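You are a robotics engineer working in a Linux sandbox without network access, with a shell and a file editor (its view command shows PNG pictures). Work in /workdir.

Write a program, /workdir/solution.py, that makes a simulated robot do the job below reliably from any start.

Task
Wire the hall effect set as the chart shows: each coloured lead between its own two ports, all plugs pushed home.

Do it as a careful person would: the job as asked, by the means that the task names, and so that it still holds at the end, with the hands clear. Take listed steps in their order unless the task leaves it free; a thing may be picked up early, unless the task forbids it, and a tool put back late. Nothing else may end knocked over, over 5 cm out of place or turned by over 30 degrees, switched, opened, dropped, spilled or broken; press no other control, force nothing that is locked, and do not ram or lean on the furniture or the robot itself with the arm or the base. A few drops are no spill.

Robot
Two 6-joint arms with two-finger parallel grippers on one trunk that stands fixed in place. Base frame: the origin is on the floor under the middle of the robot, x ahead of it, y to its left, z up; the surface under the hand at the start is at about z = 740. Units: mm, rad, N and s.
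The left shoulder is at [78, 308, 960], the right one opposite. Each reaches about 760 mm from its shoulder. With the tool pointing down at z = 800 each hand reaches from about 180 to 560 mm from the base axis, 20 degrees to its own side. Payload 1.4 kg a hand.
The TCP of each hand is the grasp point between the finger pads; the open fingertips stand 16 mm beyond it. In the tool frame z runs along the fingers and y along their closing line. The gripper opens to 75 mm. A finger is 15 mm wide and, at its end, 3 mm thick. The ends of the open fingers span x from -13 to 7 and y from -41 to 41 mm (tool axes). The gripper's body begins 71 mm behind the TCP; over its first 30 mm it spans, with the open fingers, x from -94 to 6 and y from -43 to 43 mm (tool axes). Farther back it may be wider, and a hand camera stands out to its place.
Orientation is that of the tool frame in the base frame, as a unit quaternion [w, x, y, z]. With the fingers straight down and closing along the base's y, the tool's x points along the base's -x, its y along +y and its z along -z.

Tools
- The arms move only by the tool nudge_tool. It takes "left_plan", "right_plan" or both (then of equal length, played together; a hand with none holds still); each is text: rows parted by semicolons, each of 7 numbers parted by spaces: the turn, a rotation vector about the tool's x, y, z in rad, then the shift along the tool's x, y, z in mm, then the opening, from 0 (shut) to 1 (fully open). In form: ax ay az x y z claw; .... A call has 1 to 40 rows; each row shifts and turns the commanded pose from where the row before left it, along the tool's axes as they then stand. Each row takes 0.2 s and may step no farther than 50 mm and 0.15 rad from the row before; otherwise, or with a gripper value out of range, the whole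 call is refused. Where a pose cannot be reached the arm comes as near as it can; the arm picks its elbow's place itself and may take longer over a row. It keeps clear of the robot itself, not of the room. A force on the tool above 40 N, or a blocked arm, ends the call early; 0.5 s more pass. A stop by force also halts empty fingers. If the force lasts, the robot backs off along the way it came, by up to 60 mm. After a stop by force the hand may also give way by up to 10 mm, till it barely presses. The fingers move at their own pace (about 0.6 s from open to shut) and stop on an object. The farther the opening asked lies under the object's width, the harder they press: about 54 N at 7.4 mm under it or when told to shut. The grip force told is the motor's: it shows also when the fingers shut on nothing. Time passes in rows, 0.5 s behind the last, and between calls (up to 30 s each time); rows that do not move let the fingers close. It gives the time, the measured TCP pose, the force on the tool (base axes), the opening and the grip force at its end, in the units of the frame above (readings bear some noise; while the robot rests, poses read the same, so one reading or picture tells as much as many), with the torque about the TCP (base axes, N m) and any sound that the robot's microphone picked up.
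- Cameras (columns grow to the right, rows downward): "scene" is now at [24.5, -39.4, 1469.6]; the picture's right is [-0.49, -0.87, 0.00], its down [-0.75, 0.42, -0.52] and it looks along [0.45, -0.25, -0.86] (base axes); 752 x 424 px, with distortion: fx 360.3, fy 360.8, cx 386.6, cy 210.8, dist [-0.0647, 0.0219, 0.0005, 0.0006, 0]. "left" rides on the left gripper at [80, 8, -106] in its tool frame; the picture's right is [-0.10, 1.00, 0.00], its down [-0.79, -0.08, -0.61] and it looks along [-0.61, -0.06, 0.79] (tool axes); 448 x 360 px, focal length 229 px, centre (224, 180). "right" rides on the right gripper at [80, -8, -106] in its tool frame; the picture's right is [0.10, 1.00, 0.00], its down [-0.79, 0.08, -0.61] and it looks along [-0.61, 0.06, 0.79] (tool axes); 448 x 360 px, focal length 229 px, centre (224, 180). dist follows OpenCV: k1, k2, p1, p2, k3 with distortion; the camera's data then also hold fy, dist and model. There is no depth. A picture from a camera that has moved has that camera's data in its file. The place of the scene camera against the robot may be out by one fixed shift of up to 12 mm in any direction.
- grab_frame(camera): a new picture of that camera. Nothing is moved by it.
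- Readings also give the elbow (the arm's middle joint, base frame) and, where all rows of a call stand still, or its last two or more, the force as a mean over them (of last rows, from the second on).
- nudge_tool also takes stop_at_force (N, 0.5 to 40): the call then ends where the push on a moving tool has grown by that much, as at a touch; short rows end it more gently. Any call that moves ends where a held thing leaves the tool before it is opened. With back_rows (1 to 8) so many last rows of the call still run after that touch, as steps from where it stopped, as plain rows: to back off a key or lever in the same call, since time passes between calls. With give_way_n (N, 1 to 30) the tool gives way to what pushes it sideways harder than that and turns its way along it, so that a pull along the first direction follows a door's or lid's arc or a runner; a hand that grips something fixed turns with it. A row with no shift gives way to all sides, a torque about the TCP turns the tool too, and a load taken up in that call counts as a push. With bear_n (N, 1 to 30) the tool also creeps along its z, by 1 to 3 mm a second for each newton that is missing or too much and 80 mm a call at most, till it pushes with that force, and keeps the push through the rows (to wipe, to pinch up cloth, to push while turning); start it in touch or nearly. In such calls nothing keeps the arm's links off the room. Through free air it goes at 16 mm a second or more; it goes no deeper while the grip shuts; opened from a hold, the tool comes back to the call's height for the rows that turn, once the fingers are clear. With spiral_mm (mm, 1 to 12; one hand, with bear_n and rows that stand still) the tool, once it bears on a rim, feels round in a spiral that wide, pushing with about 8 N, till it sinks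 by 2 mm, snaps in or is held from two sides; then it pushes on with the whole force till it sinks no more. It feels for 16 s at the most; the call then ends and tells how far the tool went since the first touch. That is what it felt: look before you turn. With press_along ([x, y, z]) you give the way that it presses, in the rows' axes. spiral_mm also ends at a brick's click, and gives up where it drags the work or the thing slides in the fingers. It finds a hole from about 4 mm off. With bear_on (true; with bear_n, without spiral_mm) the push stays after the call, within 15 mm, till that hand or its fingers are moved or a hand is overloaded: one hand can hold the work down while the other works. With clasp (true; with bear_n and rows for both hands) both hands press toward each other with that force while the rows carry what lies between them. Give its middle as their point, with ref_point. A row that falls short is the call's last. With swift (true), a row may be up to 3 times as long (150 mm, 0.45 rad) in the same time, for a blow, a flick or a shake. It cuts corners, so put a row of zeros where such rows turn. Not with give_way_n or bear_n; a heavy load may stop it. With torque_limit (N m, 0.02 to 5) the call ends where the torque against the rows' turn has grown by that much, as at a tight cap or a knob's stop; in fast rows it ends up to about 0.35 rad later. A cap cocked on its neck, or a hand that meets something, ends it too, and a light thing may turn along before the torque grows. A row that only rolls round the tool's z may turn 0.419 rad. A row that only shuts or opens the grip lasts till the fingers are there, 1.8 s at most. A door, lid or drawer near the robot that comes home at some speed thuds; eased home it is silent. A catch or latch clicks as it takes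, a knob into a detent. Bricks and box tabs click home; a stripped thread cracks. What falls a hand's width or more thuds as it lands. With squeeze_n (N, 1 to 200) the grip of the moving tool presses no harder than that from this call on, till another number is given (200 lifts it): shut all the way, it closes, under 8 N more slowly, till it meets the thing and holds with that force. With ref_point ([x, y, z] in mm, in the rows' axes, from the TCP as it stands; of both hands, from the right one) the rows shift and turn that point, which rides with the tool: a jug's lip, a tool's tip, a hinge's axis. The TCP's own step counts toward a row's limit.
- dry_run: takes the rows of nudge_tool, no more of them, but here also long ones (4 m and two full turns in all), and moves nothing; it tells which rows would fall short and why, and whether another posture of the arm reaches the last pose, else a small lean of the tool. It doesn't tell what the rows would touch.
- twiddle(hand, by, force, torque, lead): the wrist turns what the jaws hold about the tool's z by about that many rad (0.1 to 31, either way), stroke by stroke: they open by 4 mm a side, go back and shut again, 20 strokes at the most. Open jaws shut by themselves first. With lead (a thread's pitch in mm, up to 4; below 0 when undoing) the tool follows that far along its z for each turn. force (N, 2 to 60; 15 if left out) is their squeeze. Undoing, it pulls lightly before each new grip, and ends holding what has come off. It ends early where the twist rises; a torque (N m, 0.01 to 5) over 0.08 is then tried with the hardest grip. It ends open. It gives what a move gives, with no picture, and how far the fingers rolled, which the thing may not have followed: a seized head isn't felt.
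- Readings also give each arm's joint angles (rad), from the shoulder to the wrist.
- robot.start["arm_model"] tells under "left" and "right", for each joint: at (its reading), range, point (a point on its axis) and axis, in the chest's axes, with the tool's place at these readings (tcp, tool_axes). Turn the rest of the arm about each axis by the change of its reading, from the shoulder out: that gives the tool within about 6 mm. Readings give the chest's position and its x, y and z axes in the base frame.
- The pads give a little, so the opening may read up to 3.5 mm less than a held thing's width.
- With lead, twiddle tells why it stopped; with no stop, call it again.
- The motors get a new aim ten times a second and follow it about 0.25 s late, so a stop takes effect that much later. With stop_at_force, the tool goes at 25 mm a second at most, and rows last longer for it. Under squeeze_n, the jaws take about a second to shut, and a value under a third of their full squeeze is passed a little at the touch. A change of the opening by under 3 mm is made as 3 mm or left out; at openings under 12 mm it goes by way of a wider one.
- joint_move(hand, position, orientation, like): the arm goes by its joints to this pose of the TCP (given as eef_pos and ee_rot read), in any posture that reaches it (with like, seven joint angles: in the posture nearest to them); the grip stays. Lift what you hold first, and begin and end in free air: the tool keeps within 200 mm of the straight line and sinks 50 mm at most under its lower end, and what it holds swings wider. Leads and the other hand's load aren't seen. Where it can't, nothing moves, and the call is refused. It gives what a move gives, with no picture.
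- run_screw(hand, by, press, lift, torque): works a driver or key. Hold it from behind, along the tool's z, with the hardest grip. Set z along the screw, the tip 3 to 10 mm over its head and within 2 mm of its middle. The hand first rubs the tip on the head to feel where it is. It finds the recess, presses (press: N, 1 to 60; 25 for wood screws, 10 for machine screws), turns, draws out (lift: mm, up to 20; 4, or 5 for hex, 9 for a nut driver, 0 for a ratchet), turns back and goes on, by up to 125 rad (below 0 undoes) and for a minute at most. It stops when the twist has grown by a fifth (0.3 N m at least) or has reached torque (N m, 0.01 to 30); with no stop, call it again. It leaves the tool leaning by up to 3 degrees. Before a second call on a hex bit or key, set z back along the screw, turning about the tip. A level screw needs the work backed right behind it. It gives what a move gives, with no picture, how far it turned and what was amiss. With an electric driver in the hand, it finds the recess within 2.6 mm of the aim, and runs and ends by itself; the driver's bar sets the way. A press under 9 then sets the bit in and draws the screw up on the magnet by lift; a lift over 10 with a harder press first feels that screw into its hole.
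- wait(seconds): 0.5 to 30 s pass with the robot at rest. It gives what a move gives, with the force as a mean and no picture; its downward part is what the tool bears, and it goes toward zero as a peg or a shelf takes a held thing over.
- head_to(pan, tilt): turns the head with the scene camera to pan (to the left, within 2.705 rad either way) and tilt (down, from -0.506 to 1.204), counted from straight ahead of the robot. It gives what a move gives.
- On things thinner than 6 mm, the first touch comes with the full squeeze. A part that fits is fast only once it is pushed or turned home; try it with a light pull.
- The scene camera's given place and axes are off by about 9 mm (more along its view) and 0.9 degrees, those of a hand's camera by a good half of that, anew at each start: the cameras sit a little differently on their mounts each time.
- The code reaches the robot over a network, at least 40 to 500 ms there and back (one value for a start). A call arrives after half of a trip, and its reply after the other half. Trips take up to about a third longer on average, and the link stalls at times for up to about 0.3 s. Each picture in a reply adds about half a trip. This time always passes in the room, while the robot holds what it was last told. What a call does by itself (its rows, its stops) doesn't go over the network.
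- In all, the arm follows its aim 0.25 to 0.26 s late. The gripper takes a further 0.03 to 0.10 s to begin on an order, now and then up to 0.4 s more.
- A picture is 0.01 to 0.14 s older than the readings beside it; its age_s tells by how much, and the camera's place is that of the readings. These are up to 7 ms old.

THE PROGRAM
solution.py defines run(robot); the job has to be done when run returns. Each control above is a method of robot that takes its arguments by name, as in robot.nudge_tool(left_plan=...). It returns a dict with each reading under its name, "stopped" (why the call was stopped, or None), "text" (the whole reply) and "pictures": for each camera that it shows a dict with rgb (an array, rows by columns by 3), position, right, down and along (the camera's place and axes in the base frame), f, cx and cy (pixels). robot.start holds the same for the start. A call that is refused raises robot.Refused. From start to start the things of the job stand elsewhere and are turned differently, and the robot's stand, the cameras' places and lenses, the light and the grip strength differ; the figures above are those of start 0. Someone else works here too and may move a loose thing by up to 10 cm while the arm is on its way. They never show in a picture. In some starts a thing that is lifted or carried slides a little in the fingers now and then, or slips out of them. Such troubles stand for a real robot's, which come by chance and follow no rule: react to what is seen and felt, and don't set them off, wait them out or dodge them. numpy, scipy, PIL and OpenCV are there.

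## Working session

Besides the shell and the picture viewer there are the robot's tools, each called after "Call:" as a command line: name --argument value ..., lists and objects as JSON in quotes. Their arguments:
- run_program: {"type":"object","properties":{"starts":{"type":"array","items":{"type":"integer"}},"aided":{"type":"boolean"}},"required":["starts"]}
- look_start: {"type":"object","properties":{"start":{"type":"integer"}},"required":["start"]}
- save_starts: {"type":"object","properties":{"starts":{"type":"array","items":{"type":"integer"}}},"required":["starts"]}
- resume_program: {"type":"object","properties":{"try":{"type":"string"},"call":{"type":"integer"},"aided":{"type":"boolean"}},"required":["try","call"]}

Start 0 reads:
time: 0.0
left_eef_pos: [286.5, 415.9, 997.7]
left_ee_rot: [-0.019, -0.007, 1.0, 0.002]
left_force: [-0.2, 0.5, 0.1]
left_moment: [0.0, 0.06, 0.01]
left_grip_width: 74.9
left_gripper_force: 0.0
left_joint angles: [-0.398, 0.117, 0.0, 1.639, 1.421, 1.588, -0.382]
left_elbow: [106.7, 320.1, 1222.0]
right_eef_pos: [304.5, -251.6, 1000.4]
right_ee_rot: [0.007, -0.004, 1.0, 0.01]
right_force: [-0.3, -0.5, 0.3]
right_moment: [0.05, -0.03, 0.0]
right_grip_width: 74.9
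right_gripper_force: 0.1
right_joint angles: [0.157, 0.066, 0.0, 1.676, 1.386, 1.553, 0.15]
right_elbow: [96.9, -293.9, 1223.0]
chest position: [-0.2, 0.2, 960.0]
chest axes: [[1.0, -0.0002, 0.0], [0.0002, 1.0, 0.0], [0.0, 0.0, 1.0]]
head pan, tilt: [-0.51, 1.028]
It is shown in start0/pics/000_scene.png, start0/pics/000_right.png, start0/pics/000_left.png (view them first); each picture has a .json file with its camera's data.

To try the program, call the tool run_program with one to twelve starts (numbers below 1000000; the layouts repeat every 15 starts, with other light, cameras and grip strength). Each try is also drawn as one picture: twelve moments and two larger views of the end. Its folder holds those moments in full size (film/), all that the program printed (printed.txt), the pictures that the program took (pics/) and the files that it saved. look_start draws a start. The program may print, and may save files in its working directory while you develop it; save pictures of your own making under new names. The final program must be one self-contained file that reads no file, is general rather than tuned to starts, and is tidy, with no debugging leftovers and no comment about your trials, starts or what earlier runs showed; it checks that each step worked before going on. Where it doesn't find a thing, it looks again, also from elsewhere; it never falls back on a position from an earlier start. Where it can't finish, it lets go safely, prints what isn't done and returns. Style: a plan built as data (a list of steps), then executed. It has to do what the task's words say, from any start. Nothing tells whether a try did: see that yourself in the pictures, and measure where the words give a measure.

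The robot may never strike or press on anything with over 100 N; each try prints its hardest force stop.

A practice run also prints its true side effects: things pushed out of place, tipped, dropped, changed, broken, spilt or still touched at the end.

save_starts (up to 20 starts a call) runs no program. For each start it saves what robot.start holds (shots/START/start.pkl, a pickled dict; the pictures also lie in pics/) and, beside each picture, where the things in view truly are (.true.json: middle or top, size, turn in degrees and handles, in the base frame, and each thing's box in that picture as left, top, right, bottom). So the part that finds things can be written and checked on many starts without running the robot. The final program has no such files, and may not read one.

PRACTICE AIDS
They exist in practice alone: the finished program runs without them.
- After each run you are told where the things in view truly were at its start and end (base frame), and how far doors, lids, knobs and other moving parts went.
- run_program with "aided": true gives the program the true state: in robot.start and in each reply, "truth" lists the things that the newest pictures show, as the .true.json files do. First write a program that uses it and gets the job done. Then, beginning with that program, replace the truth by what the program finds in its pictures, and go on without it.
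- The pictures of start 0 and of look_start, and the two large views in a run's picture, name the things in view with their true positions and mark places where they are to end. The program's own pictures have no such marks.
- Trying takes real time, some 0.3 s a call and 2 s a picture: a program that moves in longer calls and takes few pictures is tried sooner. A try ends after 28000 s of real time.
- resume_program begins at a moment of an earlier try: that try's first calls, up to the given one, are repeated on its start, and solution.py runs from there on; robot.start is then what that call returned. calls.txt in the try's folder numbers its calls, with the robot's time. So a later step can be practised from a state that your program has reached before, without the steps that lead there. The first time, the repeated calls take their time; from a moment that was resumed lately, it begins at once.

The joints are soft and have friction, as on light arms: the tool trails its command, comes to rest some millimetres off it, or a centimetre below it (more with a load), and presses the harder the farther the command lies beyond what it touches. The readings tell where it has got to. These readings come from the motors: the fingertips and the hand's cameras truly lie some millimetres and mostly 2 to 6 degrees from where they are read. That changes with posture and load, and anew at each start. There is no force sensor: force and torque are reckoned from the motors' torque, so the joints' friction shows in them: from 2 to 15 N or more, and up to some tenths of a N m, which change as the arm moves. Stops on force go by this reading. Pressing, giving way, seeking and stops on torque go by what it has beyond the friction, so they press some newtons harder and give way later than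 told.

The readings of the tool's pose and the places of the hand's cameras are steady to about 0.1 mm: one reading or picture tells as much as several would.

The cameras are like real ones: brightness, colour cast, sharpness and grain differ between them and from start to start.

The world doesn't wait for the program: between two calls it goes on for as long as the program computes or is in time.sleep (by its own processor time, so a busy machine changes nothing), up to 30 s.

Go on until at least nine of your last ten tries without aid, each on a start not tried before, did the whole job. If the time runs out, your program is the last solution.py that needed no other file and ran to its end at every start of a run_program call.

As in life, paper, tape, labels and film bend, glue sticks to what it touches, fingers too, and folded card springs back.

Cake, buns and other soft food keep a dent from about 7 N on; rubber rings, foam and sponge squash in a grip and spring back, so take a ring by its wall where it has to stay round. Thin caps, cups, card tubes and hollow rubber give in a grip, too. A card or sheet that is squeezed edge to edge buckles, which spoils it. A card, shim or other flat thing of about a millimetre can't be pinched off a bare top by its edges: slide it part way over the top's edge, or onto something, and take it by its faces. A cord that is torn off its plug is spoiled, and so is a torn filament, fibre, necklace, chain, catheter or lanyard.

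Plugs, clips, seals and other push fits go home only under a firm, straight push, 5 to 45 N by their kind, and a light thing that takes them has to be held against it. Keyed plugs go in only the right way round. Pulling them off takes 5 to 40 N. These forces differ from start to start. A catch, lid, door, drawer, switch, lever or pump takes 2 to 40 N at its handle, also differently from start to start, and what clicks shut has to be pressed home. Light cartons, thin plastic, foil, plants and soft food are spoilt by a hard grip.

```bash
cd /workdir; ls -laR . | head -50; cat start0/pics/*.json; nproc; free -g; python3 -c "import cv2, scipy, numpy; print(cv2.__version__, scipy.__version__, numpy.__version__)"; python3 --version
```

```text
.:
total 16
drwxr-xr-x  4 agent agent 4096 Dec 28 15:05 .
drwxr-xr-x 22 root  root  4096 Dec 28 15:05 ..
drwxr-xr-x  2 agent agent 4096 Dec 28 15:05 pics
drwxr-xr-x  3 agent agent 4096 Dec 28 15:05 start0

./pics:
total 8
drwxr-xr-x 2 agent agent 4096 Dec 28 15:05 .
drwxr-xr-x 4 agent agent 4096 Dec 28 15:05 ..

./start0:
total 12
drwxr-xr-x 3 agent agent 4096 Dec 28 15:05 .
drwxr-xr-x 4 agent agent 4096 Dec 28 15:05 ..
drwxr-xr-x 2 agent agent 4096 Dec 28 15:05 pics

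./start0/pics:
total 956
drwxr-xr-x 2 agent agent   4096 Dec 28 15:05 .
drwxr-xr-x 3 agent agent   4096 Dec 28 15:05 ..
-rw-r--r-- 1 agent agent    198 Jan  1  1970 000_left.json
-rw-r--r-- 1 agent agent 258840 Jan  1  1970 000_left.png
-rw-r--r-- 1 agent agent    196 Jan  1  1970 000_right.json
-rw-r--r-- 1 agent agent 232926 Jan  1  1970 000_right.png
-rw-r--r-- 1 agent agent    273 Jan  1  1970 000_scene.json
-rw-r--r-- 1 agent agent 459039 Jan  1  1970 000_scene.png
{"position": [211.4, 422.4, 1107.3], "right": [0.0836, 0.9965, -0.0015], "down": [0.8109, -0.0672, 0.5813], "along": [0.5791, -0.0499, -0.8137], "f": 228.6, "cx": 224.0, "cy": 180.0, "age_s": 0.108}{"position": [224.5, -262.4, 1106.0], "right": [-0.1052, 0.9943, 0.0173], "down": [0.7783, 0.0714, 0.6238], "along": [0.6189, 0.079, -0.7814], "f": 228.6, "cx": 224.0, "cy": 180.0, "age_s": 0.096}{"position": [24.5, -39.4, 1469.6], "right": [-0.4878, -0.873, 0.0], "down": [-0.7472, 0.4175, -0.5171], "along": [0.4514, -0.2522, -0.8559], "f": 360.3, "cx": 386.6, "cy": 210.8, "fy": 360.8, "dist": [-0.0647, 0.0219, 0.0005, 0.0006, 0], "model": "radial", "age_s": 0.099}2
               total        used        free      shared  buff/cache   available
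Mem:               3           0           3           0           0           3
Swap:              0           0           0
4.12.0 1.16.1 2.3.5
Python 3.13.15
```

View /workdir/start0/pics/000_scene.png

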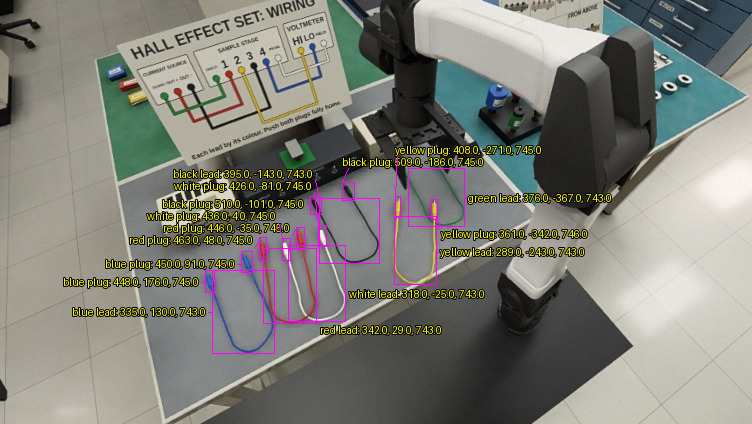

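View /workdir/start0/pics/000_right.png

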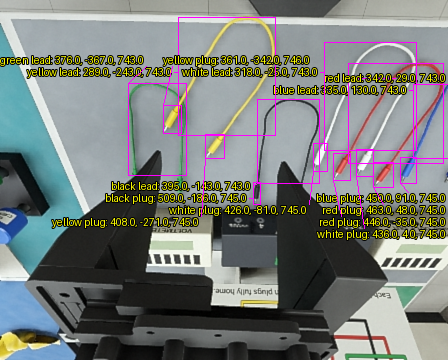

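View /workdir/start0/pics/000_left.png

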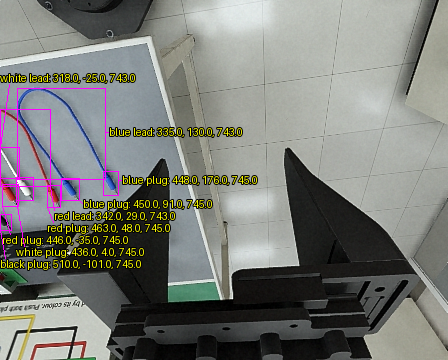

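Call:
save_starts --starts '[0,1,2,3,4,5,6,7,8,9,10,11,12,13,14,15,16,17,18,19]'

```text
shots/0: start.pkl, pics/000_scene.true.json, pics/000_right.true.json, pics/000_left.true.json
shots/1: start.pkl, pics/000_scene.true.json, pics/000_right.true.json, pics/000_left.true.json
shots/2: start.pkl, pics/000_scene.true.json, pics/000_right.true.json, pics/000_left.true.json
shots/3: start.pkl, pics/000_scene.true.json, pics/000_right.true.json, pics/000_left.true.json
shots/4: start.pkl, pics/000_scene.true.json, pics/000_right.true.json, pics/000_left.true.json
shots/5: start.pkl, pics/000_scene.true.json, pics/000_right.true.json, pics/000_left.true.json
shots/6: start.pkl, pics/000_scene.true.json, pics/000_right.true.json, pics/000_left.true.json
shots/7: start.pkl, pics/000_scene.true.json, pics/000_right.true.json, pics/000_left.true.json
shots/8: start.pkl, pics/000_scene.true.json, pics/000_right.true.json, pics/000_left.true.json
shots/9: start.pkl, pics/000_scene.true.json, pics/000_right.true.json, pics/000_left.true.json
shots/10: start.pkl, pics/000_scene.true.json, pics/000_right.true.json, pics/000_left.true.json
shots/11: start.pkl, pics/000_scene.true.json, pics/000_right.true.json, pics/000_left.true.json
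shots/12: start.pkl, pics/000_scene.true.json, pics/000_right.true.json, pics/000_left.true.json
shots/13: start.pkl, pics/000_scene.true.json, pics/000_right.true.json, pics/000_left.true.json
shots/14: start.pkl, pics/000_scene.true.json, pics/000_right.true.json, pics/000_left.true.json
shots/15: start.pkl, pics/000_scene.true.json, pics/000_right.true.json, pics/000_left.true.json
shots/16: start.pkl, pics/000_scene.true.json, pics/000_right.true.json, pics/000_left.true.json
shots/17: start.pkl, pics/000_scene.true.json, pics/000_right.true.json, pics/000_left.true.json
shots/18: start.pkl, pics/000_scene.true.json, pics/000_right.true.json, pics/000_left.true.json
shots/19: start.pkl, pics/000_scene.true.json, pics/000_right.true.json, pics/000_left.true.json
```

```bash
cd /workdir; ls -R shots/0; cat shots/0/pics/000_scene.true.json; echo; python3 -c "
import pickle,numpy as np
d=pickle.load(open('shots/0/start.pkl','rb'))
for k,v in d.items():
    if k=='pictures':
        for c,p in v.items():
            print(c,{a:(b if a!='rgb' else b.shape) for a,b in p.items()})
    else: print(k,repr(v))
"
```

```text
shots/0:
pics
start.pkl

shots/0/pics:
000_left.json
000_left.png
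000_left.true.json
000_right.json
000_right.png
000_right.true.json
000_scene.json
000_scene.png
000_scene.true.json
{"time_s": 0.0, "things": [{"name": "blue lead", "centre": [335.0, 130.0, 743.0], "corners": [[424.0, 90.0, 745.0], [422.0, 175.0, 745.0], [271.0, 155.0, 742.0], [284.0, 94.0, 742.0]], "top_z": 745.0, "box": [212, 270, 274, 353]}, {"name": "blue plug", "centre": [448.0, 176.0, 745.0], "size": [11.0, 11.0, 56.0], "yaw": -88.0, "tilt": 90, "foot_top_z": [740.0, 751.0], "box": [205, 270, 214, 292]}, {"name": "blue plug", "centre": [450.0, 91.0, 745.0], "size": [11.0, 11.0, 56.0], "yaw": -88.0, "tilt": 90, "foot_top_z": [740.0, 751.0], "box": [241, 251, 252, 272]}, {"name": "red lead", "centre": [342.0, 29.0, 743.0], "corners": [[437.0, 54.0, 745.0], [297.0, 73.0, 742.0], [278.0, 7.0, 745.0], [420.0, -30.0, 745.0]], "top_z": 745.0, "box": [263, 248, 316, 323]}, {"name": "red plug", "centre": [463.0, 48.0, 745.0], "size": [11.0, 11.0, 56.0], "yaw": -101.0, "tilt": 90, "foot_top_z": [740.0, 751.0], "box": [259, 237, 266, 260]}, {"name": "red plug", "centre": [446.0, -35.0, 745.0], "size": [11.0, 11.0, 56.0], "yaw": -101.0, "tilt": 90, "foot_top_z": [740.0, 751.0], "box": [296, 227, 304, 249]}, {"name": "white lead", "centre": [318.0, -25.0, 743.0], "corners": [[411.0, 7.0, 745.0], [265.0, 15.0, 742.0], [256.0, -51.0, 742.0], [400.0, -78.0, 745.0]], "top_z": 745.0, "box": [288, 245, 345, 321]}, {"name": "white plug", "centre": [436.0, 4.0, 745.0], "size": [11.0, 11.0, 56.0], "yaw": -97.0, "tilt": 90, "foot_top_z": [740.0, 751.0], "box": [282, 238, 290, 260]}, {"name": "white plug", "centre": [426.0, -81.0, 745.0], "size": [11.0, 11.0, 56.0], "yaw": -97.0, "tilt": 90, "foot_top_z": [740.0, 751.0], "box": [318, 225, 326, 246]}, {"name": "black lead", "centre": [395.0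, -143.0, 743.0], "corners": [[483.0, -186.0, 745.0], [484.0, -101.0, 745.0], [339.0, -109.0, 742.0], [337.0, -176.0, 742.0]], "top_z": 745.0, "box": [319, 198, 379, 263]}, {"name": "black plug", "centre": [510.0, -101.0, 745.0], "size": [11.0, 11.0, 56.0], "yaw": -91.0, "tilt": 90, "foot_top_z": [740.0, 751.0], "box": [310, 196, 321, 214]}, {"name": "black plug", "centre": [509.0, -186.0, 745.0], "size": [11.0, 11.0, 56.0], "yaw": -91.0, "tilt": 90, "foot_top_z": [740.0, 751.0], "box": [342, 182, 354, 200]}, {"name": "yellow lead", "centre": [289.0, -243.0, 743.0], "corners": [[386.0, -256.0, 745.0], [256.0, -187.0, 742.0], [223.0, -235.0, 742.0], [339.0, -327.0, 745.0]], "top_z": 745.0, "box": [394, 216, 436, 284]}, {"name": "yellow plug", "centre": [408.0, -271.0, 745.0], "size": [11.0, 11.0, 56.0], "yaw": -124.0, "tilt": 90, "foot_top_z": [740.0, 751.0], "box": [395, 196, 400, 217]}, {"name": "yellow plug", "centre": [361.0, -342.0, 746.0], "size": [11.0, 11.0, 56.0], "yaw": -123.0, "tilt": 90, "foot_top_z": [740.0, 751.0], "box": [431, 199, 437, 219]}, {"name": "green lead", "centre": [376.0, -367.0, 743.0], "corners": [[469.0, -336.0, 745.0], [327.0, -324.0, 742.0], [312.0, -389.0, 742.0], [458.0, -421.0, 745.0]], "top_z": 745.0, "box": [408, 168, 464, 226]}]}
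stopped None
text 'time: 0.0\nleft_eef_pos: [286.5, 415.9, 997.7]\nleft_ee_rot: [-0.019, -0.007, 1.0, 0.002]\nleft_force: [-0.2, 0.5, 0.1]\nleft_moment: [0.0, 0.06, 0.01]\nleft_grip_width: 74.9\nleft_gripper_force: 0.0\nleft_joint angles: [-0.398, 0.117, 0.0, 1.639, 1.421, 1.588, -0.382]\nleft_elbow: [106.7, 320.1, 1222.0]\nright_eef_pos: [304.5, -251.6, 1000.4]\nright_ee_rot: [0.007, -0.004, 1.0, 0.01]\nright_force: [-0.3, -0.5, 0.3]\nright_moment: [0.05, -0.03, 0.0]\nright_grip_width: 74.9\nright_gripper_force: 0.1\nright_joint angles: [0.157, 0.066, 0.0, 1.676, 1.386, 1.553, 0.15]\nright_elbow: [96.9, -293.9, 1223.0]\nchest position: [-0.2, 0.2, 960.0]\nchest axes: [[1.0, -0.0002, 0.0], [0.0002, 1.0, 0.0], [0.0, 0.0, 1.0]]\nhead pan, tilt: [-0.51, 1.028]'
time 0.0
left_eef_pos [286.5, 415.9, 997.7]
left_ee_rot [-0.019, -0.007, 1.0, 0.002]
left_force [-0.2, 0.5, 0.1]
left_moment [0.0, 0.06, 0.01]
left_grip_width 74.9
left_gripper_force 0.0
left_joint angles [-0.398, 0.117, 0.0, 1.639, 1.421, 1.588, -0.382]
left_elbow [106.7, 320.1, 1222.0]
right_eef_pos [304.5, -251.6, 1000.4]
right_ee_rot [0.007, -0.004, 1.0, 0.01]
right_force [-0.3, -0.5, 0.3]
right_moment [0.05, -0.03, 0.0]
right_grip_width 74.9
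right_gripper_force 0.1
right_joint angles [0.157, 0.066, 0.0, 1.676, 1.386, 1.553, 0.15]
right_elbow [96.9, -293.9, 1223.0]
chest position [-0.2, 0.2, 960.0]
chest axes [[1.0, -0.0002, 0.0], [0.0002, 1.0, 0.0], [0.0, 0.0, 1.0]]
head pan, tilt [-0.51, 1.028]
scene {'position': array([  24.5,  -39.4, 1469.6]), 'right': array([-0.4878, -0.873 ,  0.    ]), 'down': array([-0.7472,  0.4175, -0.5171]), 'along': array([ 0.4514, -0.2522, -0.8559]), 'f': 360.3, 'cx': 386.6, 'cy': 210.8, 'fy': 360.8, 'dist': array([-0.0647,  0.0219,  0.0005,  0.0006,  0.    ]), 'model': 'radial', 'age_s': 0.099, 'rgb': (424, 752, 3)}
right {'position': array([ 224.5, -262.4, 1106. ]), 'right': array([-0.1052,  0.9943,  0.0173]), 'down': array([0.7783, 0.0714, 0.6238]), 'along': array([ 0.6189,  0.079 , -0.7814]), 'f': 228.6, 'cx': 224.0, 'cy': 180.0, 'age_s': 0.096, 'rgb': (360, 448, 3)}
left {'position': array([ 211.4,  422.4, 1107.3]), 'right': array([ 0.0836,  0.9965, -0.0015]), 'down': array([ 0.8109, -0.0672,  0.5813]), 'along': array([ 0.5791, -0.0499, -0.8137]), 'f': 228.6, 'cx': 224.0, 'cy': 180.0, 'age_s': 0.108, 'rgb': (360, 448, 3)}
arm_model {'left': {'at': [-0.39759, 0.11659, 0.0, 1.63904, 1.41983, 1.58755, -0.38275], 'range': [[-2.58309, 3.01942], [-1.53589, 2.05949], [0.0, 0.0], [0.03491, 3.05433], [-1.53589, 1.53589], [0.03491, 3.10669], [-2.05949, 2.05949]], 'point': [[60.0, 300.0, -40.9], [78.4, 307.7, 0.0], [78.4, 307.7, 0.0], [106.8, 319.6, 262.2], [339.0, 417.1, 276.2], [373.1, 431.5, 200.9], [335.3, 416.3, 166.9]], 'axis': [[0.0, 0.0, -1.0], [-0.3872, 0.922, 0.0], [0.0, 0.0, 0.0], [-0.3872, 0.922, 0.0], [-0.3872, 0.922, 0.0], [0.9215, 0.387, -0.0339], [0.0378, -0.0024, 0.9993]], 'slides': [False, False, False, False, False, False, False], 'tcp': [286.4, 415.9, 37.7], 'tool_axes':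 [[-0.9992, -0.0147, 0.0377], [-0.0145, 0.9999, 0.0029], [-0.0378, 0.0024, -0.9993]]}, 'right': {'at': [0.15795, 0.06562, 0.0, 1.67482, 1.38492, 1.55404, 0.14992], 'range': [[-2.58309, 3.01942], [-1.53589, 2.05949], [0.0, 0.0], [0.03491, 3.05433], [-1.53589, 1.53589], [0.03491, 3.10669], [-2.05949, 2.05949]], 'point': [[60.0, -300.0, -40.9], [79.7, -296.8, 0.0], [79.7, -296.8, 0.0], [96.8, -294.1, 263.4], [345.3, -254.5, 281.2], [385.5, -248.2, 207.9], [347.0, -253.7, 172.0]], 'axis': [[0.0, 0.0, 1.0], [-0.1573, 0.9876, 0.0], [0.0, 0.0, 0.0], [-0.1573, 0.9876, 0.0], [-0.1573, 0.9876, 0.0], [-0.9874, -0.1573, -0.0164], [0.0135, 0.0191, -0.9997]], 'slides': [False, False, False, False, False, False, False], 'tcp': [304.8, -251.5, 40.4], 'tool_axes': [[-0.9999, -0.008, -0.0137], [-0.0083, 0.9998, 0.019], [0.0135, 0.0191, -0.9997]]}}
```

```bash
cd /workdir; mkdir -p v; python3 -c "
import cv2,numpy as np
for k in range(4):
    ims=[cv2.imread(f'shots/{i}/pics/000_scene.png') for i in range(4*k,4*k+4)]
    m=np.vstack([np.hstack(ims[:2]),np.hstack(ims[2:])])
    cv2.imwrite(f'v/m{k}.png',m)
im=cv2.imread('shots/0/pics/000_scene.png')
cv2.imwrite('v/a.png',cv2.resize(im[0:380,90:500],None,fx=3.5,fy=3.5,interpolation=cv2.INTER_CUBIC))
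"; python3 -c "
import json,glob,collections
names=collections.Counter()
for f in glob.glob('/workdir/shots/*/pics/*.true.json'):
    d=json.load(open(f))
    for t in d['things']: names[t['name']]+=1
    for k in d: names['KEY '+k]+=1
print(names)
"
```

```text
Counter({'blue plug': 120, 'red plug': 120, 'white plug': 120, 'black plug': 120, 'yellow plug': 120, 'blue lead': 60, 'red lead': 60, 'white lead': 60, 'black lead': 60, 'yellow lead': 60, 'green lead': 60, 'KEY time_s': 60, 'KEY things': 60})
```

View /workdir/v/a.png

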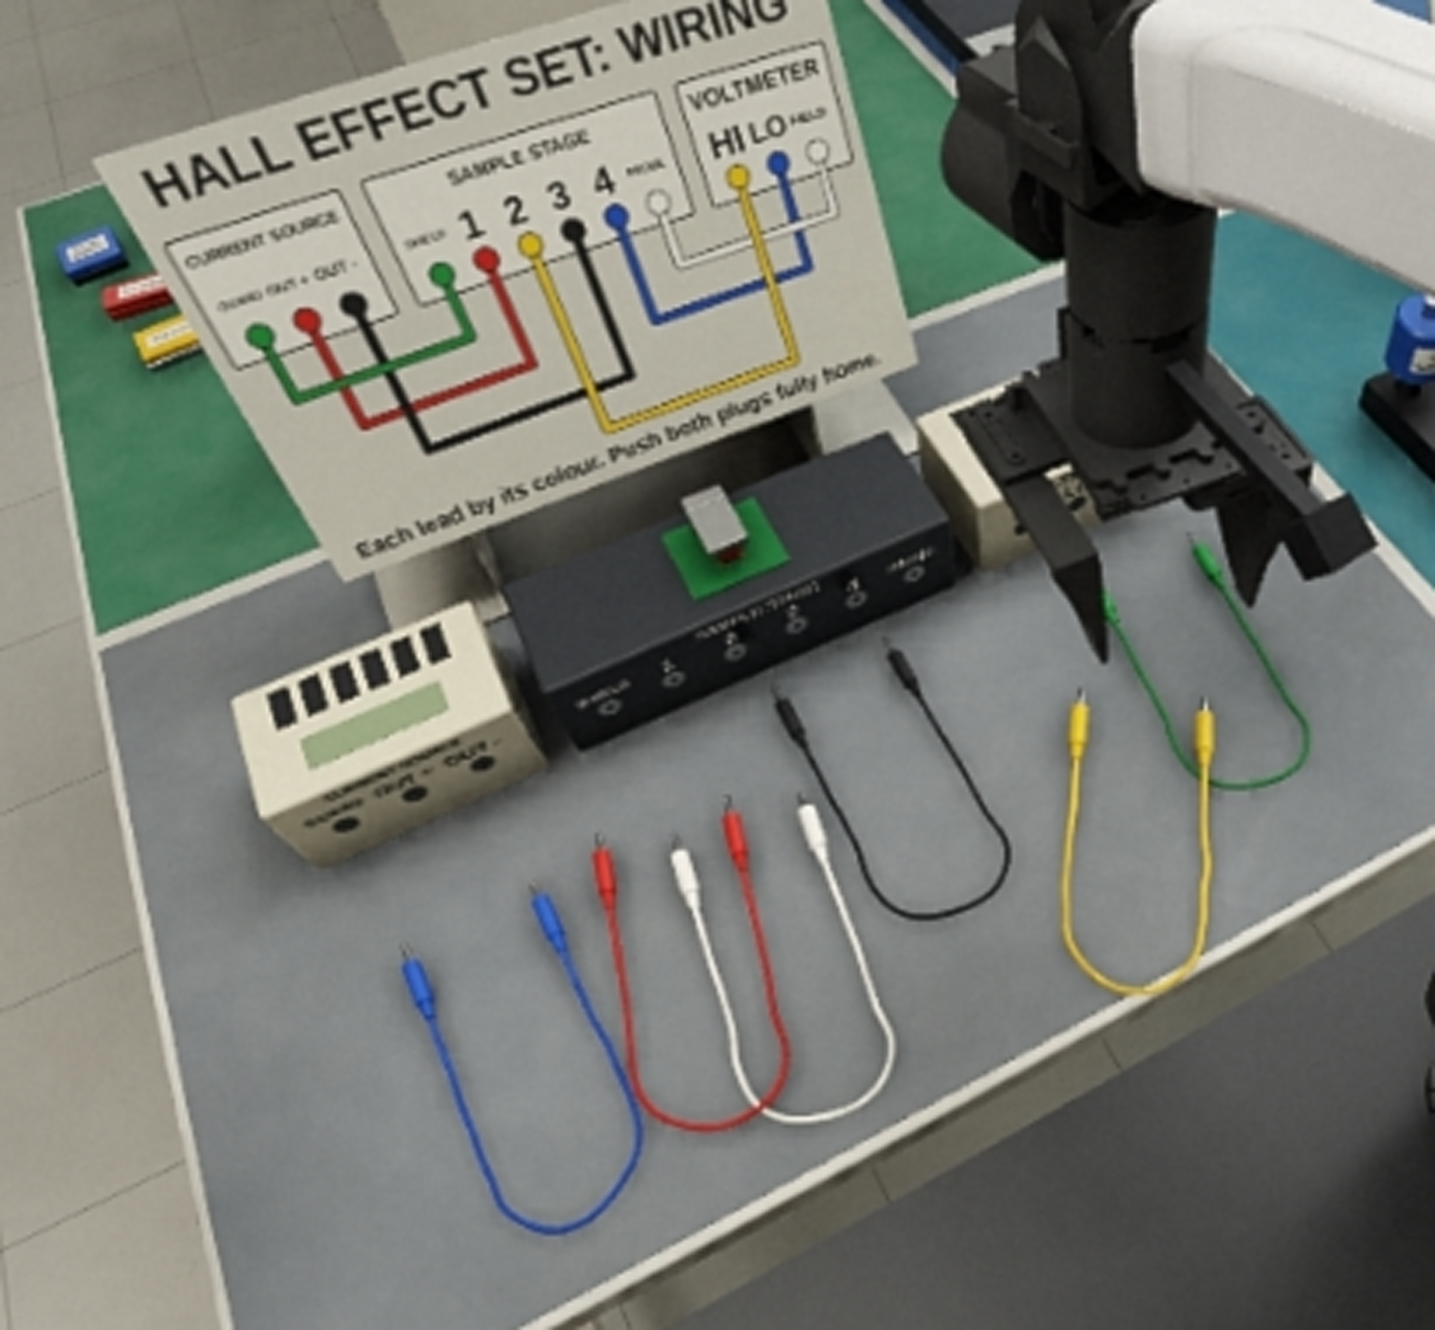

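View /workdir/v/m0.png

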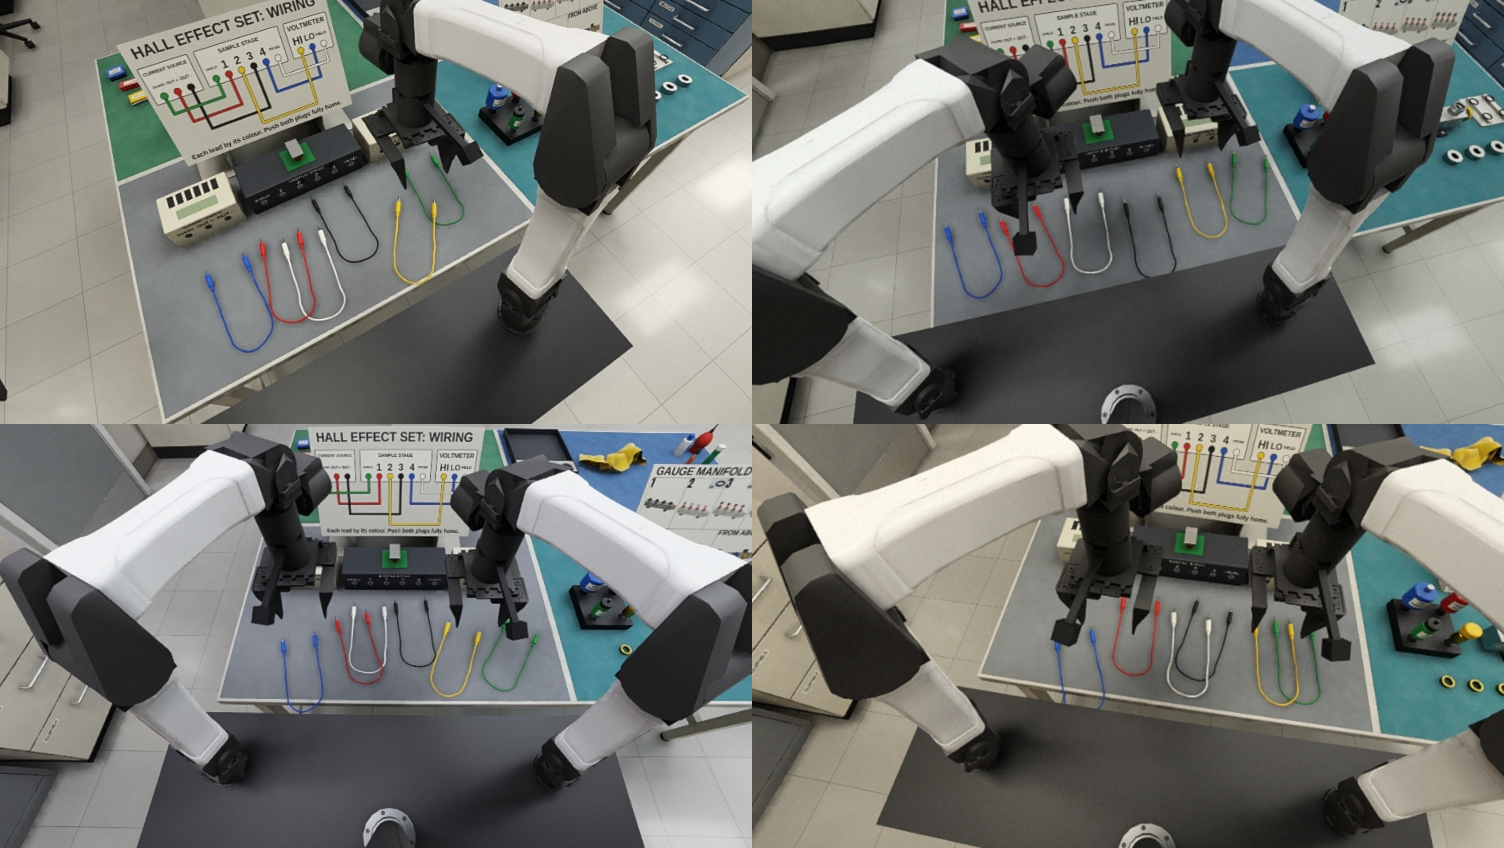

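View /workdir/v/m1.png

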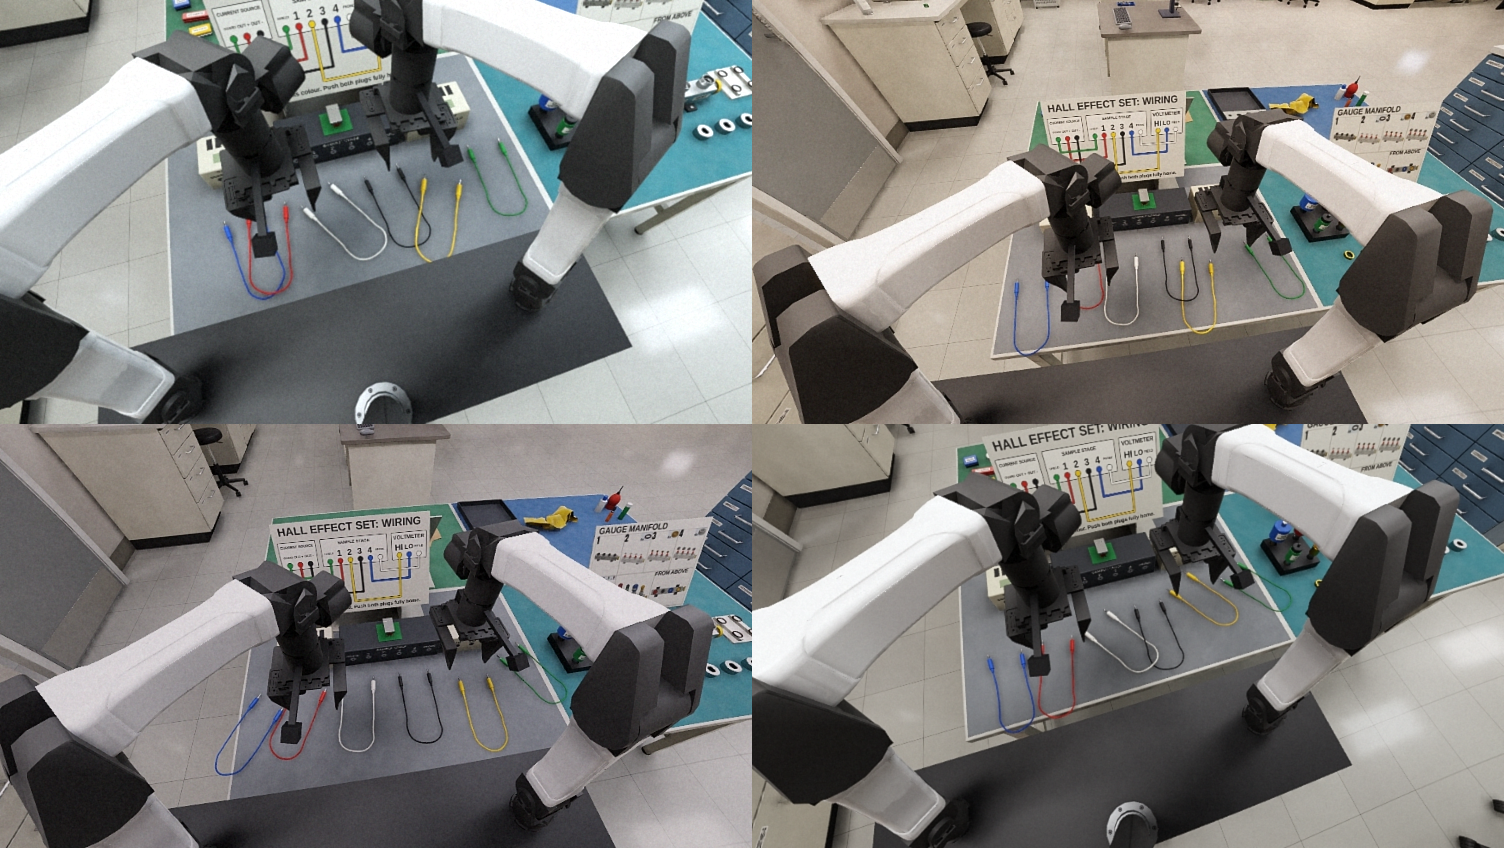

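View /workdir/v/m2.png

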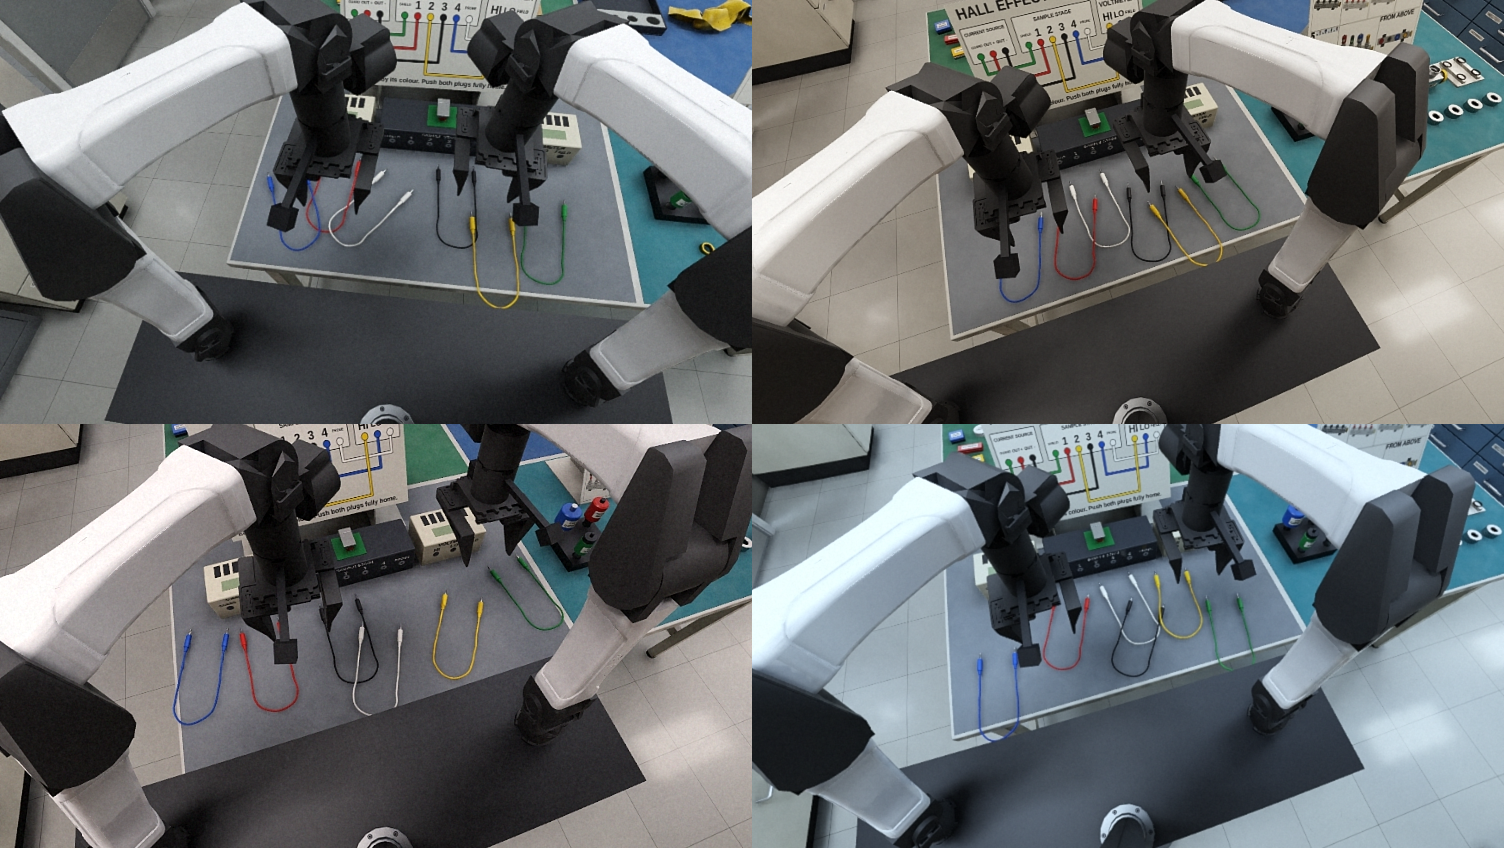

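View /workdir/v/m3.png

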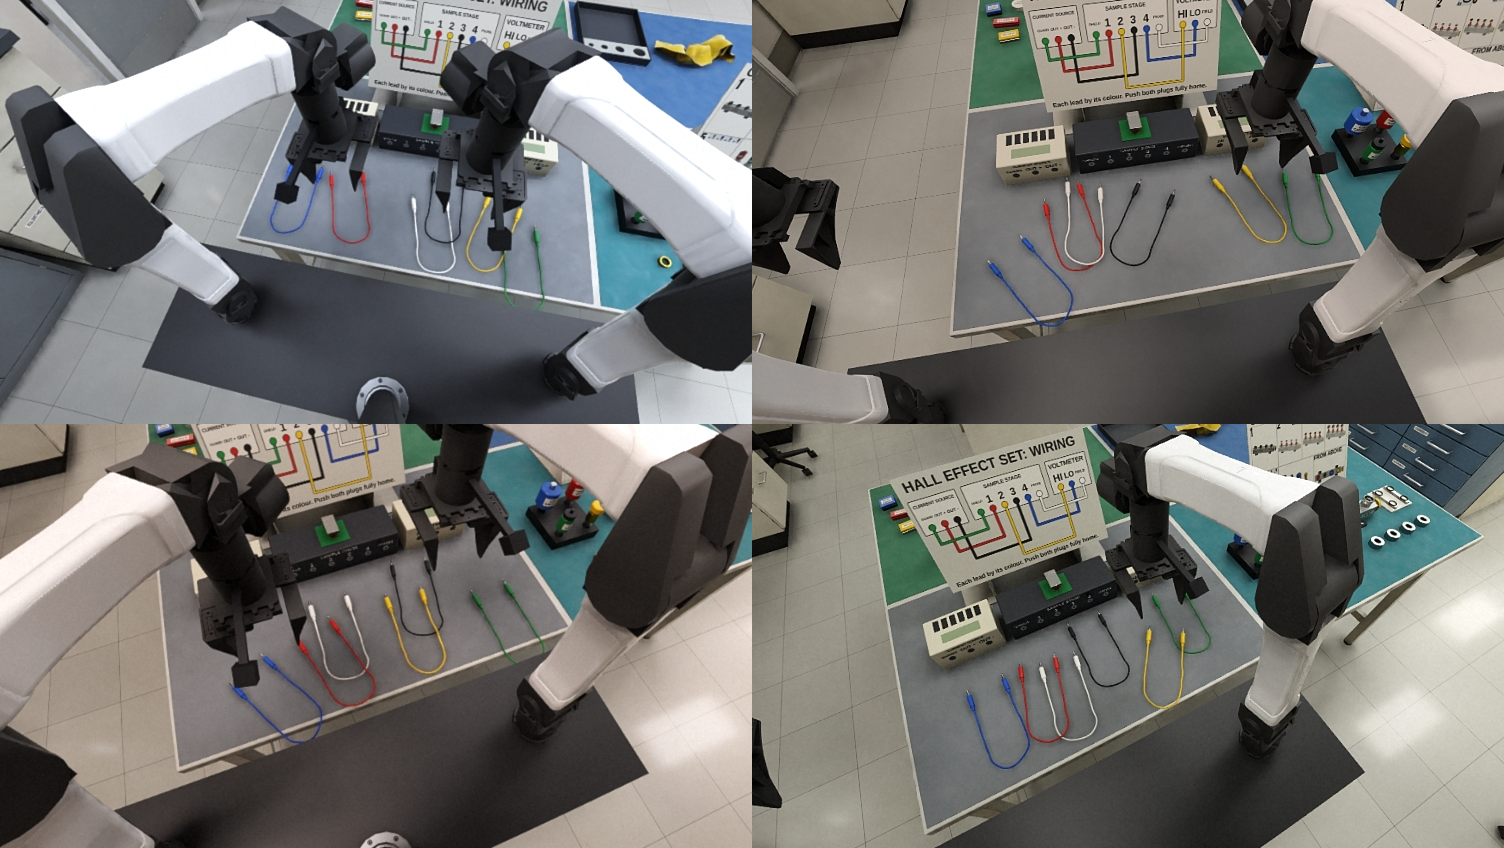

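```bash
cd /workdir; python3 -c "
import json,pickle
for i in range(20):
    s=pickle.load(open(f'shots/{i}/start.pkl','rb'))
    print(i,'L',s['left_eef_pos'],'R',s['right_eef_pos'],s['head pan, tilt'],s['chest position'])
    d=json.load(open(f'shots/{i}/pics/000_scene.true.json'))
    print('   ',' '.join(f\"{t['name'][:3]}({t['centre'][0]:.0f},{t['centre'][1]:.0f},{t['centre'][2]:.0f};{t['yaw']+90:.0f})\" for t in d['things'] if 'plug' in t['name']))
"
```

```text
0 L [286.5, 415.9, 997.7] R [304.5, -251.6, 1000.4] [-0.51, 1.028] [-0.2, 0.2, 960.0]
    blu(448,176,745;2) blu(450,91,745;2) red(463,48,745;-11) red(446,-35,745;-11) whi(436,4,745;-7) whi(426,-81,745;-7) bla(510,-101,745;-1) bla(509,-186,745;-1) yel(408,-271,745;-34) yel(361,-342,746;-33)
1 L [268.5, 65.0, 1000.7] R [332.0, -217.1, 1000.6] [-0.237, 1.103] [-0.1, -0.1, 960.1]
    blu(404,339,745;14) blu(424,256,745;14) red(390,207,745;16) red(414,125,745;16) whi(415,51,745;-3) whi(412,-34,745;-3) bla(370,-88,745;-2) bla(366,-173,745;-2) yel(438,-242,745;-3) yel(433,-327,745;-3)
2 L [295.8, 149.4, 1026.2] R [296.6, -156.9, 999.7] [0.023, 1.058] [-0.0, -0.1, 960.0]
    blu(370,283,745;13) blu(390,200,745;13) red(436,144,745;18) red(459,64,745;11) whi(481,103,745;0) whi(480,17,745;5) bla(494,-15,745;6) bla(503,-99,745;6) yel(431,-154,745;-20) yel(402,-233,745;-20)
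3 L [251.3, 101.1, 1024.5] R [294.0, -156.9, 999.7] [0.173, 1.087] [-0.1, 0.1, 960.0]
    blu(329,267,745;22) blu(360,189,745;22) red(460,133,745;2) red(463,48,745;2) whi(436,4,745;5) whi(428,-80,745;3) bla(478,-45,745;-12) bla(459,-129,745;-8) yel(440,-190,745;4) yel(447,-275,745;4)
4 L [262.6, 70.6, 1000.9] R [299.4, -146.8, 999.9] [-0.295, 1.127] [0.1, 0.2, 959.8]
    blu(386,239,745;11) blu(413,157,745;7) red(407,188,745;-6) red(397,104,745;-7) whi(379,54,745;31) whi(422,-20,745;31) bla(411,-97,745;7) bla(422,-182,745;6) yel(376,-225,745;-25) yel(338,-301,745;-27)
5 L [269.4, 56.5, 1001.0] R [311.7, -243.5, 999.4] [-0.122, 0.909] [0.1, -0.1, 960.0]
    blu(400,283,745;4) blu(406,198,745;4) red(494,139,745;5) red(501,54,745;5) whi(447,21,745;-6) whi(438,-63,745;-6) bla(487,-153,745;-6) bla(478,-239,745;-6) yel(404,-196,745;-12) yel(386,-279,745;-12)
6 L [267.6, 67.0, 1001.6] R [322.5, -232.1, 999.6] [-0.152, 0.918] [0.1, -0.1, 959.9]
    blu(425,287,745;-34) blu(379,218,745;-30) red(451,176,745;-22) red(417,98,745;-23) whi(441,38,745;-7) whi(430,-46,745;-7) bla(432,-124,745;-1) bla(430,-209,745;-1) yel(390,-293,745;-3) yel(386,-378,745;-3)
7 L [272.0, 33.3, 1001.8] R [315.1, -237.6, 1000.3] [-0.318, 1.108] [0.0, 0.2, 959.9]
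    blu(399,251,745;9) blu(388,168,745;1) red(398,115,745;-11) red(389,35,745;-11) whi(400,-14,745;32) whi(446,-88,745;33) bla(430,-159,745;-4) bla(430,-235,745;0) yel(461,-281,745;32) yel(507,-353,745;32)
8 L [246.1, 110.6, 1024.9] R [306.3, -124.2, 1001.3] [0.126, 1.11] [-0.0, -0.1, 959.7]
    blu(427,331,745;25) blu(455,248,746;26) red(508,211,745;-4) red(492,128,745;-5) whi(471,74,745;-35) whi(422,6,745;-36) bla(492,-65,745;3) bla(496,-150,745;3) yel(372,-146,746;4) yel(378,-235,745;4)
9 L [263.8, 65.2, 1001.3] R [289.2, -167.3, 1000.2] [-0.339, 1.093] [-0.1, -0.1, 959.9]
    blu(443,170,745;-15) blu(422,88,745;-15) red(445,35,745;-16) red(427,-51,745;-18) whi(483,-8,745;0) whi(492,-93,745;4) bla(428,-139,745;-15) bla(406,-222,745;-15) yel(362,-181,746;13) yel(380,-264,745;13)
10 L [274.2, 15.4, 1003.0] R [321.9, -294.7, 1000.5] [-0.316, 1.105] [0.0, 0.0, 960.1]
    blu(472,290,745;-16) blu(448,209,745;-16) red(438,172,745;2) red(441,87,745;2) whi(372,-83,745;-23) whi(340,-163,745;-22) bla(447,-12,745;-1) bla(445,-97,745;0) yel(396,-292,745;-31) yel(351,-364,745;-31)
11 L [272.5, 35.0, 1002.2] R [313.5, -239.7, 999.9] [-0.3, 1.119] [0.1, 0.1, 959.9]
    blu(379,248,745;-6) blu(370,164,745;-6) red(500,43,745;-20) red(470,-37,745;-20) whi(494,-87,745;9) whi(507,-171,745;9) bla(431,-140,746;-32) bla(387,-213,746;-31) yel(486,-233,745;-8) yel(475,-317,745;-8)
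12 L [285.6, 163.4, 1000.0] R [264.0, -84.3, 1023.6] [0.197, 1.117] [-0.0, 0.0, 959.9]
    blu(442,357,745;-1) blu(441,272,745;-1) red(427,236,745;19) red(454,156,745;19) whi(401,10,745;14) whi(422,-73,745;14) bla(492,-30,745;2) bla(495,-114,745;-1) yel(450,-179,745;-16) yel(427,-261,745;-16)
13 L [286.0, 421.9, 997.3] R [336.3, -273.0, 1000.5] [-0.178, 1.061] [-0.1, -0.1, 959.9]
    blu(345,238,745;34) blu(392,168,745;34) red(471,120,745;7) red(511,38,745;11) whi(521,67,745;-2) whi(490,-7,745;-5) bla(489,-93,745;-31) bla(445,-166,745;-31) yel(466,-284,745;22) yel(492,-364,745;14)
14 L [270.7, 52.1, 1001.4] R [308.3, -247.6, 1020.7] [-0.354, 1.112] [-0.0, -0.0, 960.1]
    blu(338,184,745;29) blu(380,110,745;29) red(392,35,745;15) red(415,-47,745;14) whi(468,-10,745;-2) whi(463,-95,745;-2) bla(509,-223,745;-11) bla(492,-307,745;-10) yel(427,-180,745;-4) yel(418,-264,745;-9)
15 L [289.7, 417.7, 996.5] R [319.6, -232.5, 1000.6] [-0.492, 1.011] [-0.0, 0.1, 960.2]
    blu(448,176,745;2) blu(450,91,745;2) red(463,48,745;-11) red(446,-35,745;-11) whi(436,4,745;-7) whi(426,-81,745;-7) bla(510,-101,745;-1) bla(509,-186,745;-1) yel(408,-271,745;-34) yel(361,-342,746;-33)
16 L [262.6, 86.2, 1021.2] R [306.8, -137.3, 1000.4] [-0.227, 1.1] [0.1, 0.1, 960.0]
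    blu(404,339,745;14) blu(424,256,745;14) red(390,207,745;16) red(414,125,745;16) whi(415,51,745;-3) whi(412,-34,745;-3) bla(370,-88,745;-2) bla(366,-173,745;-2) yel(438,-242,745;-3) yel(433,-327,745;-3)
17 L [305.7, 133.9, 1001.7] R [311.7, -122.7, 999.6] [-0.016, 1.065] [0.0, 0.0, 960.3]
    blu(370,283,745;13) blu(390,200,745;13) red(436,144,745;18) red(459,64,745;11) whi(481,103,745;0) whi(480,18,745;5) bla(494,-15,745;6) bla(503,-99,745;6) yel(431,-154,745;-20) yel(402,-233,745;-20)
18 L [248.6, 108.0, 1031.5] R [294.1, -156.4, 999.9] [0.159, 1.082] [0.1, 0.0, 960.0]
    blu(329,267,745;22) blu(360,189,745;22) red(460,133,745;2) red(463,48,745;2) whi(436,4,745;5) whi(428,-80,745;3) bla(478,-45,745;-12) bla(459,-129,745;-8) yel(440,-190,745;4) yel(447,-275,745;4)
19 L [267.3, 69.6, 1000.6] R [284.6, -176.5, 999.2] [-0.087, 1.084] [0.2, 0.1, 960.0]
    blu(386,239,745;11) blu(413,157,745;7) red(407,188,745;-6) red(397,104,745;-7) whi(379,54,745;31) whi(422,-20,745;31) bla(411,-97,745;7) bla(422,-182,745;6) yel(376,-225,745;-25) yel(338,-301,745;-27)
```

```bash
cd /workdir; cat > solution.py <<'EOF'
import numpy as np, pickle, time, os
from scipy.spatial.transform import Rotation as Rot
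def Rq(q): return Rot.from_quat([q[1],q[2],q[3],q[0]]).as_matrix()
def tool(yaw,tilt):
    return Rot.from_euler('z',yaw).as_matrix()@Rot.from_euler('y',-tilt).as_matrix()@np.diag([-1.,1,-1])
def rows(p0,R0,p1,R1,g,n=None,step=30,astep=0.12):
    rv=Rot.from_matrix(R0.T@R1).as_rotvec()
    if n is None: n=max(1,int(np.ceil(max(np.linalg.norm(p1-p0)/step,np.linalg.norm(rv)/astep))))
    out=[];R=R0
    for i in range(n):
        d=R.T@(p1-p0)/n
        out.append(' '.join('%.5f'%v for v in [*(rv/n),*d,g]))
        R=R@Rot.from_rotvec(rv/n).as_matrix()
    return ';'.join(out)
def run(robot):
    log=[]
    def rec(tag,r):
        log.append((tag,r)); print('==',tag,time.time()-t0,list(r.get('pictures',{}).keys())); return r
    t0=time.time()
    print(os.getcwd(), [a for a in dir(robot) if not a.startswith('_')])
    s=rec('start',robot.start)
    P={h:np.array(s[h+'_eef_pos']) for h in('left','right')};R={h:Rq(s[h+'_ee_rot']) for h in P}
    T={'left':(np.array([250,480,980.]),tool(0.5,0)),'right':(np.array([250,-520,1000.]),tool(-0.5,0))}
    r=rec('park',robot.nudge_tool(**{h+'_plan':rows(P[h],R[h],*T[h],1,n=12) for h in P}))
    print(r['text']); print(r.keys()); print(r.get('truth'))
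    for h in P: P[h],R[h]=T[h]
    r=rec('head',robot.head_to(pan=-0.15,tilt=0.9)); print(r['text'])
    r=rec('scene',robot.grab_frame(camera='scene')); print(r['text']); print(r.keys())
    r=rec('zero',robot.nudge_tool(left_plan='0 0 0 0 0 0 1')); print(r['text'])
    r=rec('zero',robot.nudge_tool(left_plan='0 0 0 0 0 0 1')); print(r['left_eef_pos'],r['right_eef_pos'])
    r=rec('dry',robot.dry_run(left_plan=rows(P['left'],R['left'],np.array([540,-300,780.]),tool(0,0.35),1,n=8))); print(r)
    def go(h,p,Rn,g):
        p=np.array(p,float)
        r=rec('go',robot.nudge_tool(**{h+'_plan':rows(P[h],R[h],p,Rn,g)}))
        P[h],R[h]=p,Rn
        print(h,p,r[h+'_eef_pos'],np.degrees(Rot.from_matrix(Rq(r[h+'_ee_rot'])@Rn.T).as_rotvec()).round(2),r[h+'_force'],r[h+'_grip_width'],r['stopped'],r['time'])
    go('left',[400,200,900],tool(0,0.35),1)
    go('left',[480,160,820],tool(0,0.35),1)
    go('left',[500,160,790],tool(0,0.35),0.3)
    go('left',[500,0,790],tool(0,0.35),0.15)
    go('left',[480,0,830],tool(0,0.35),0.0)
    go('left',[300,350,950],tool(0,0.0),1)
    go('right',[400,-300,900],tool(0,0.35),1)
    go('right',[480,-320,810],tool(0,0.35),1)
    go('right',[480,-220,810],tool(0,0.35),1)
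    go('right',[480,-120,810],tool(0,0.35),1)
    go('right',[450,-120,950],tool(0,0.7),1)
    r=rec('wait',robot.wait(seconds=0.5)); print(r['text'])
    q=Rot.from_matrix(tool(0,0.35)).as_quat()
    r=rec('jm',robot.joint_move(hand='right',position=[350,-300,950],orientation=[q[3],q[0],q[1],q[2]])); print(r['text'])
    pickle.dump(log,open('log.pkl','wb'))
EOF
```

```text
(no output)
```

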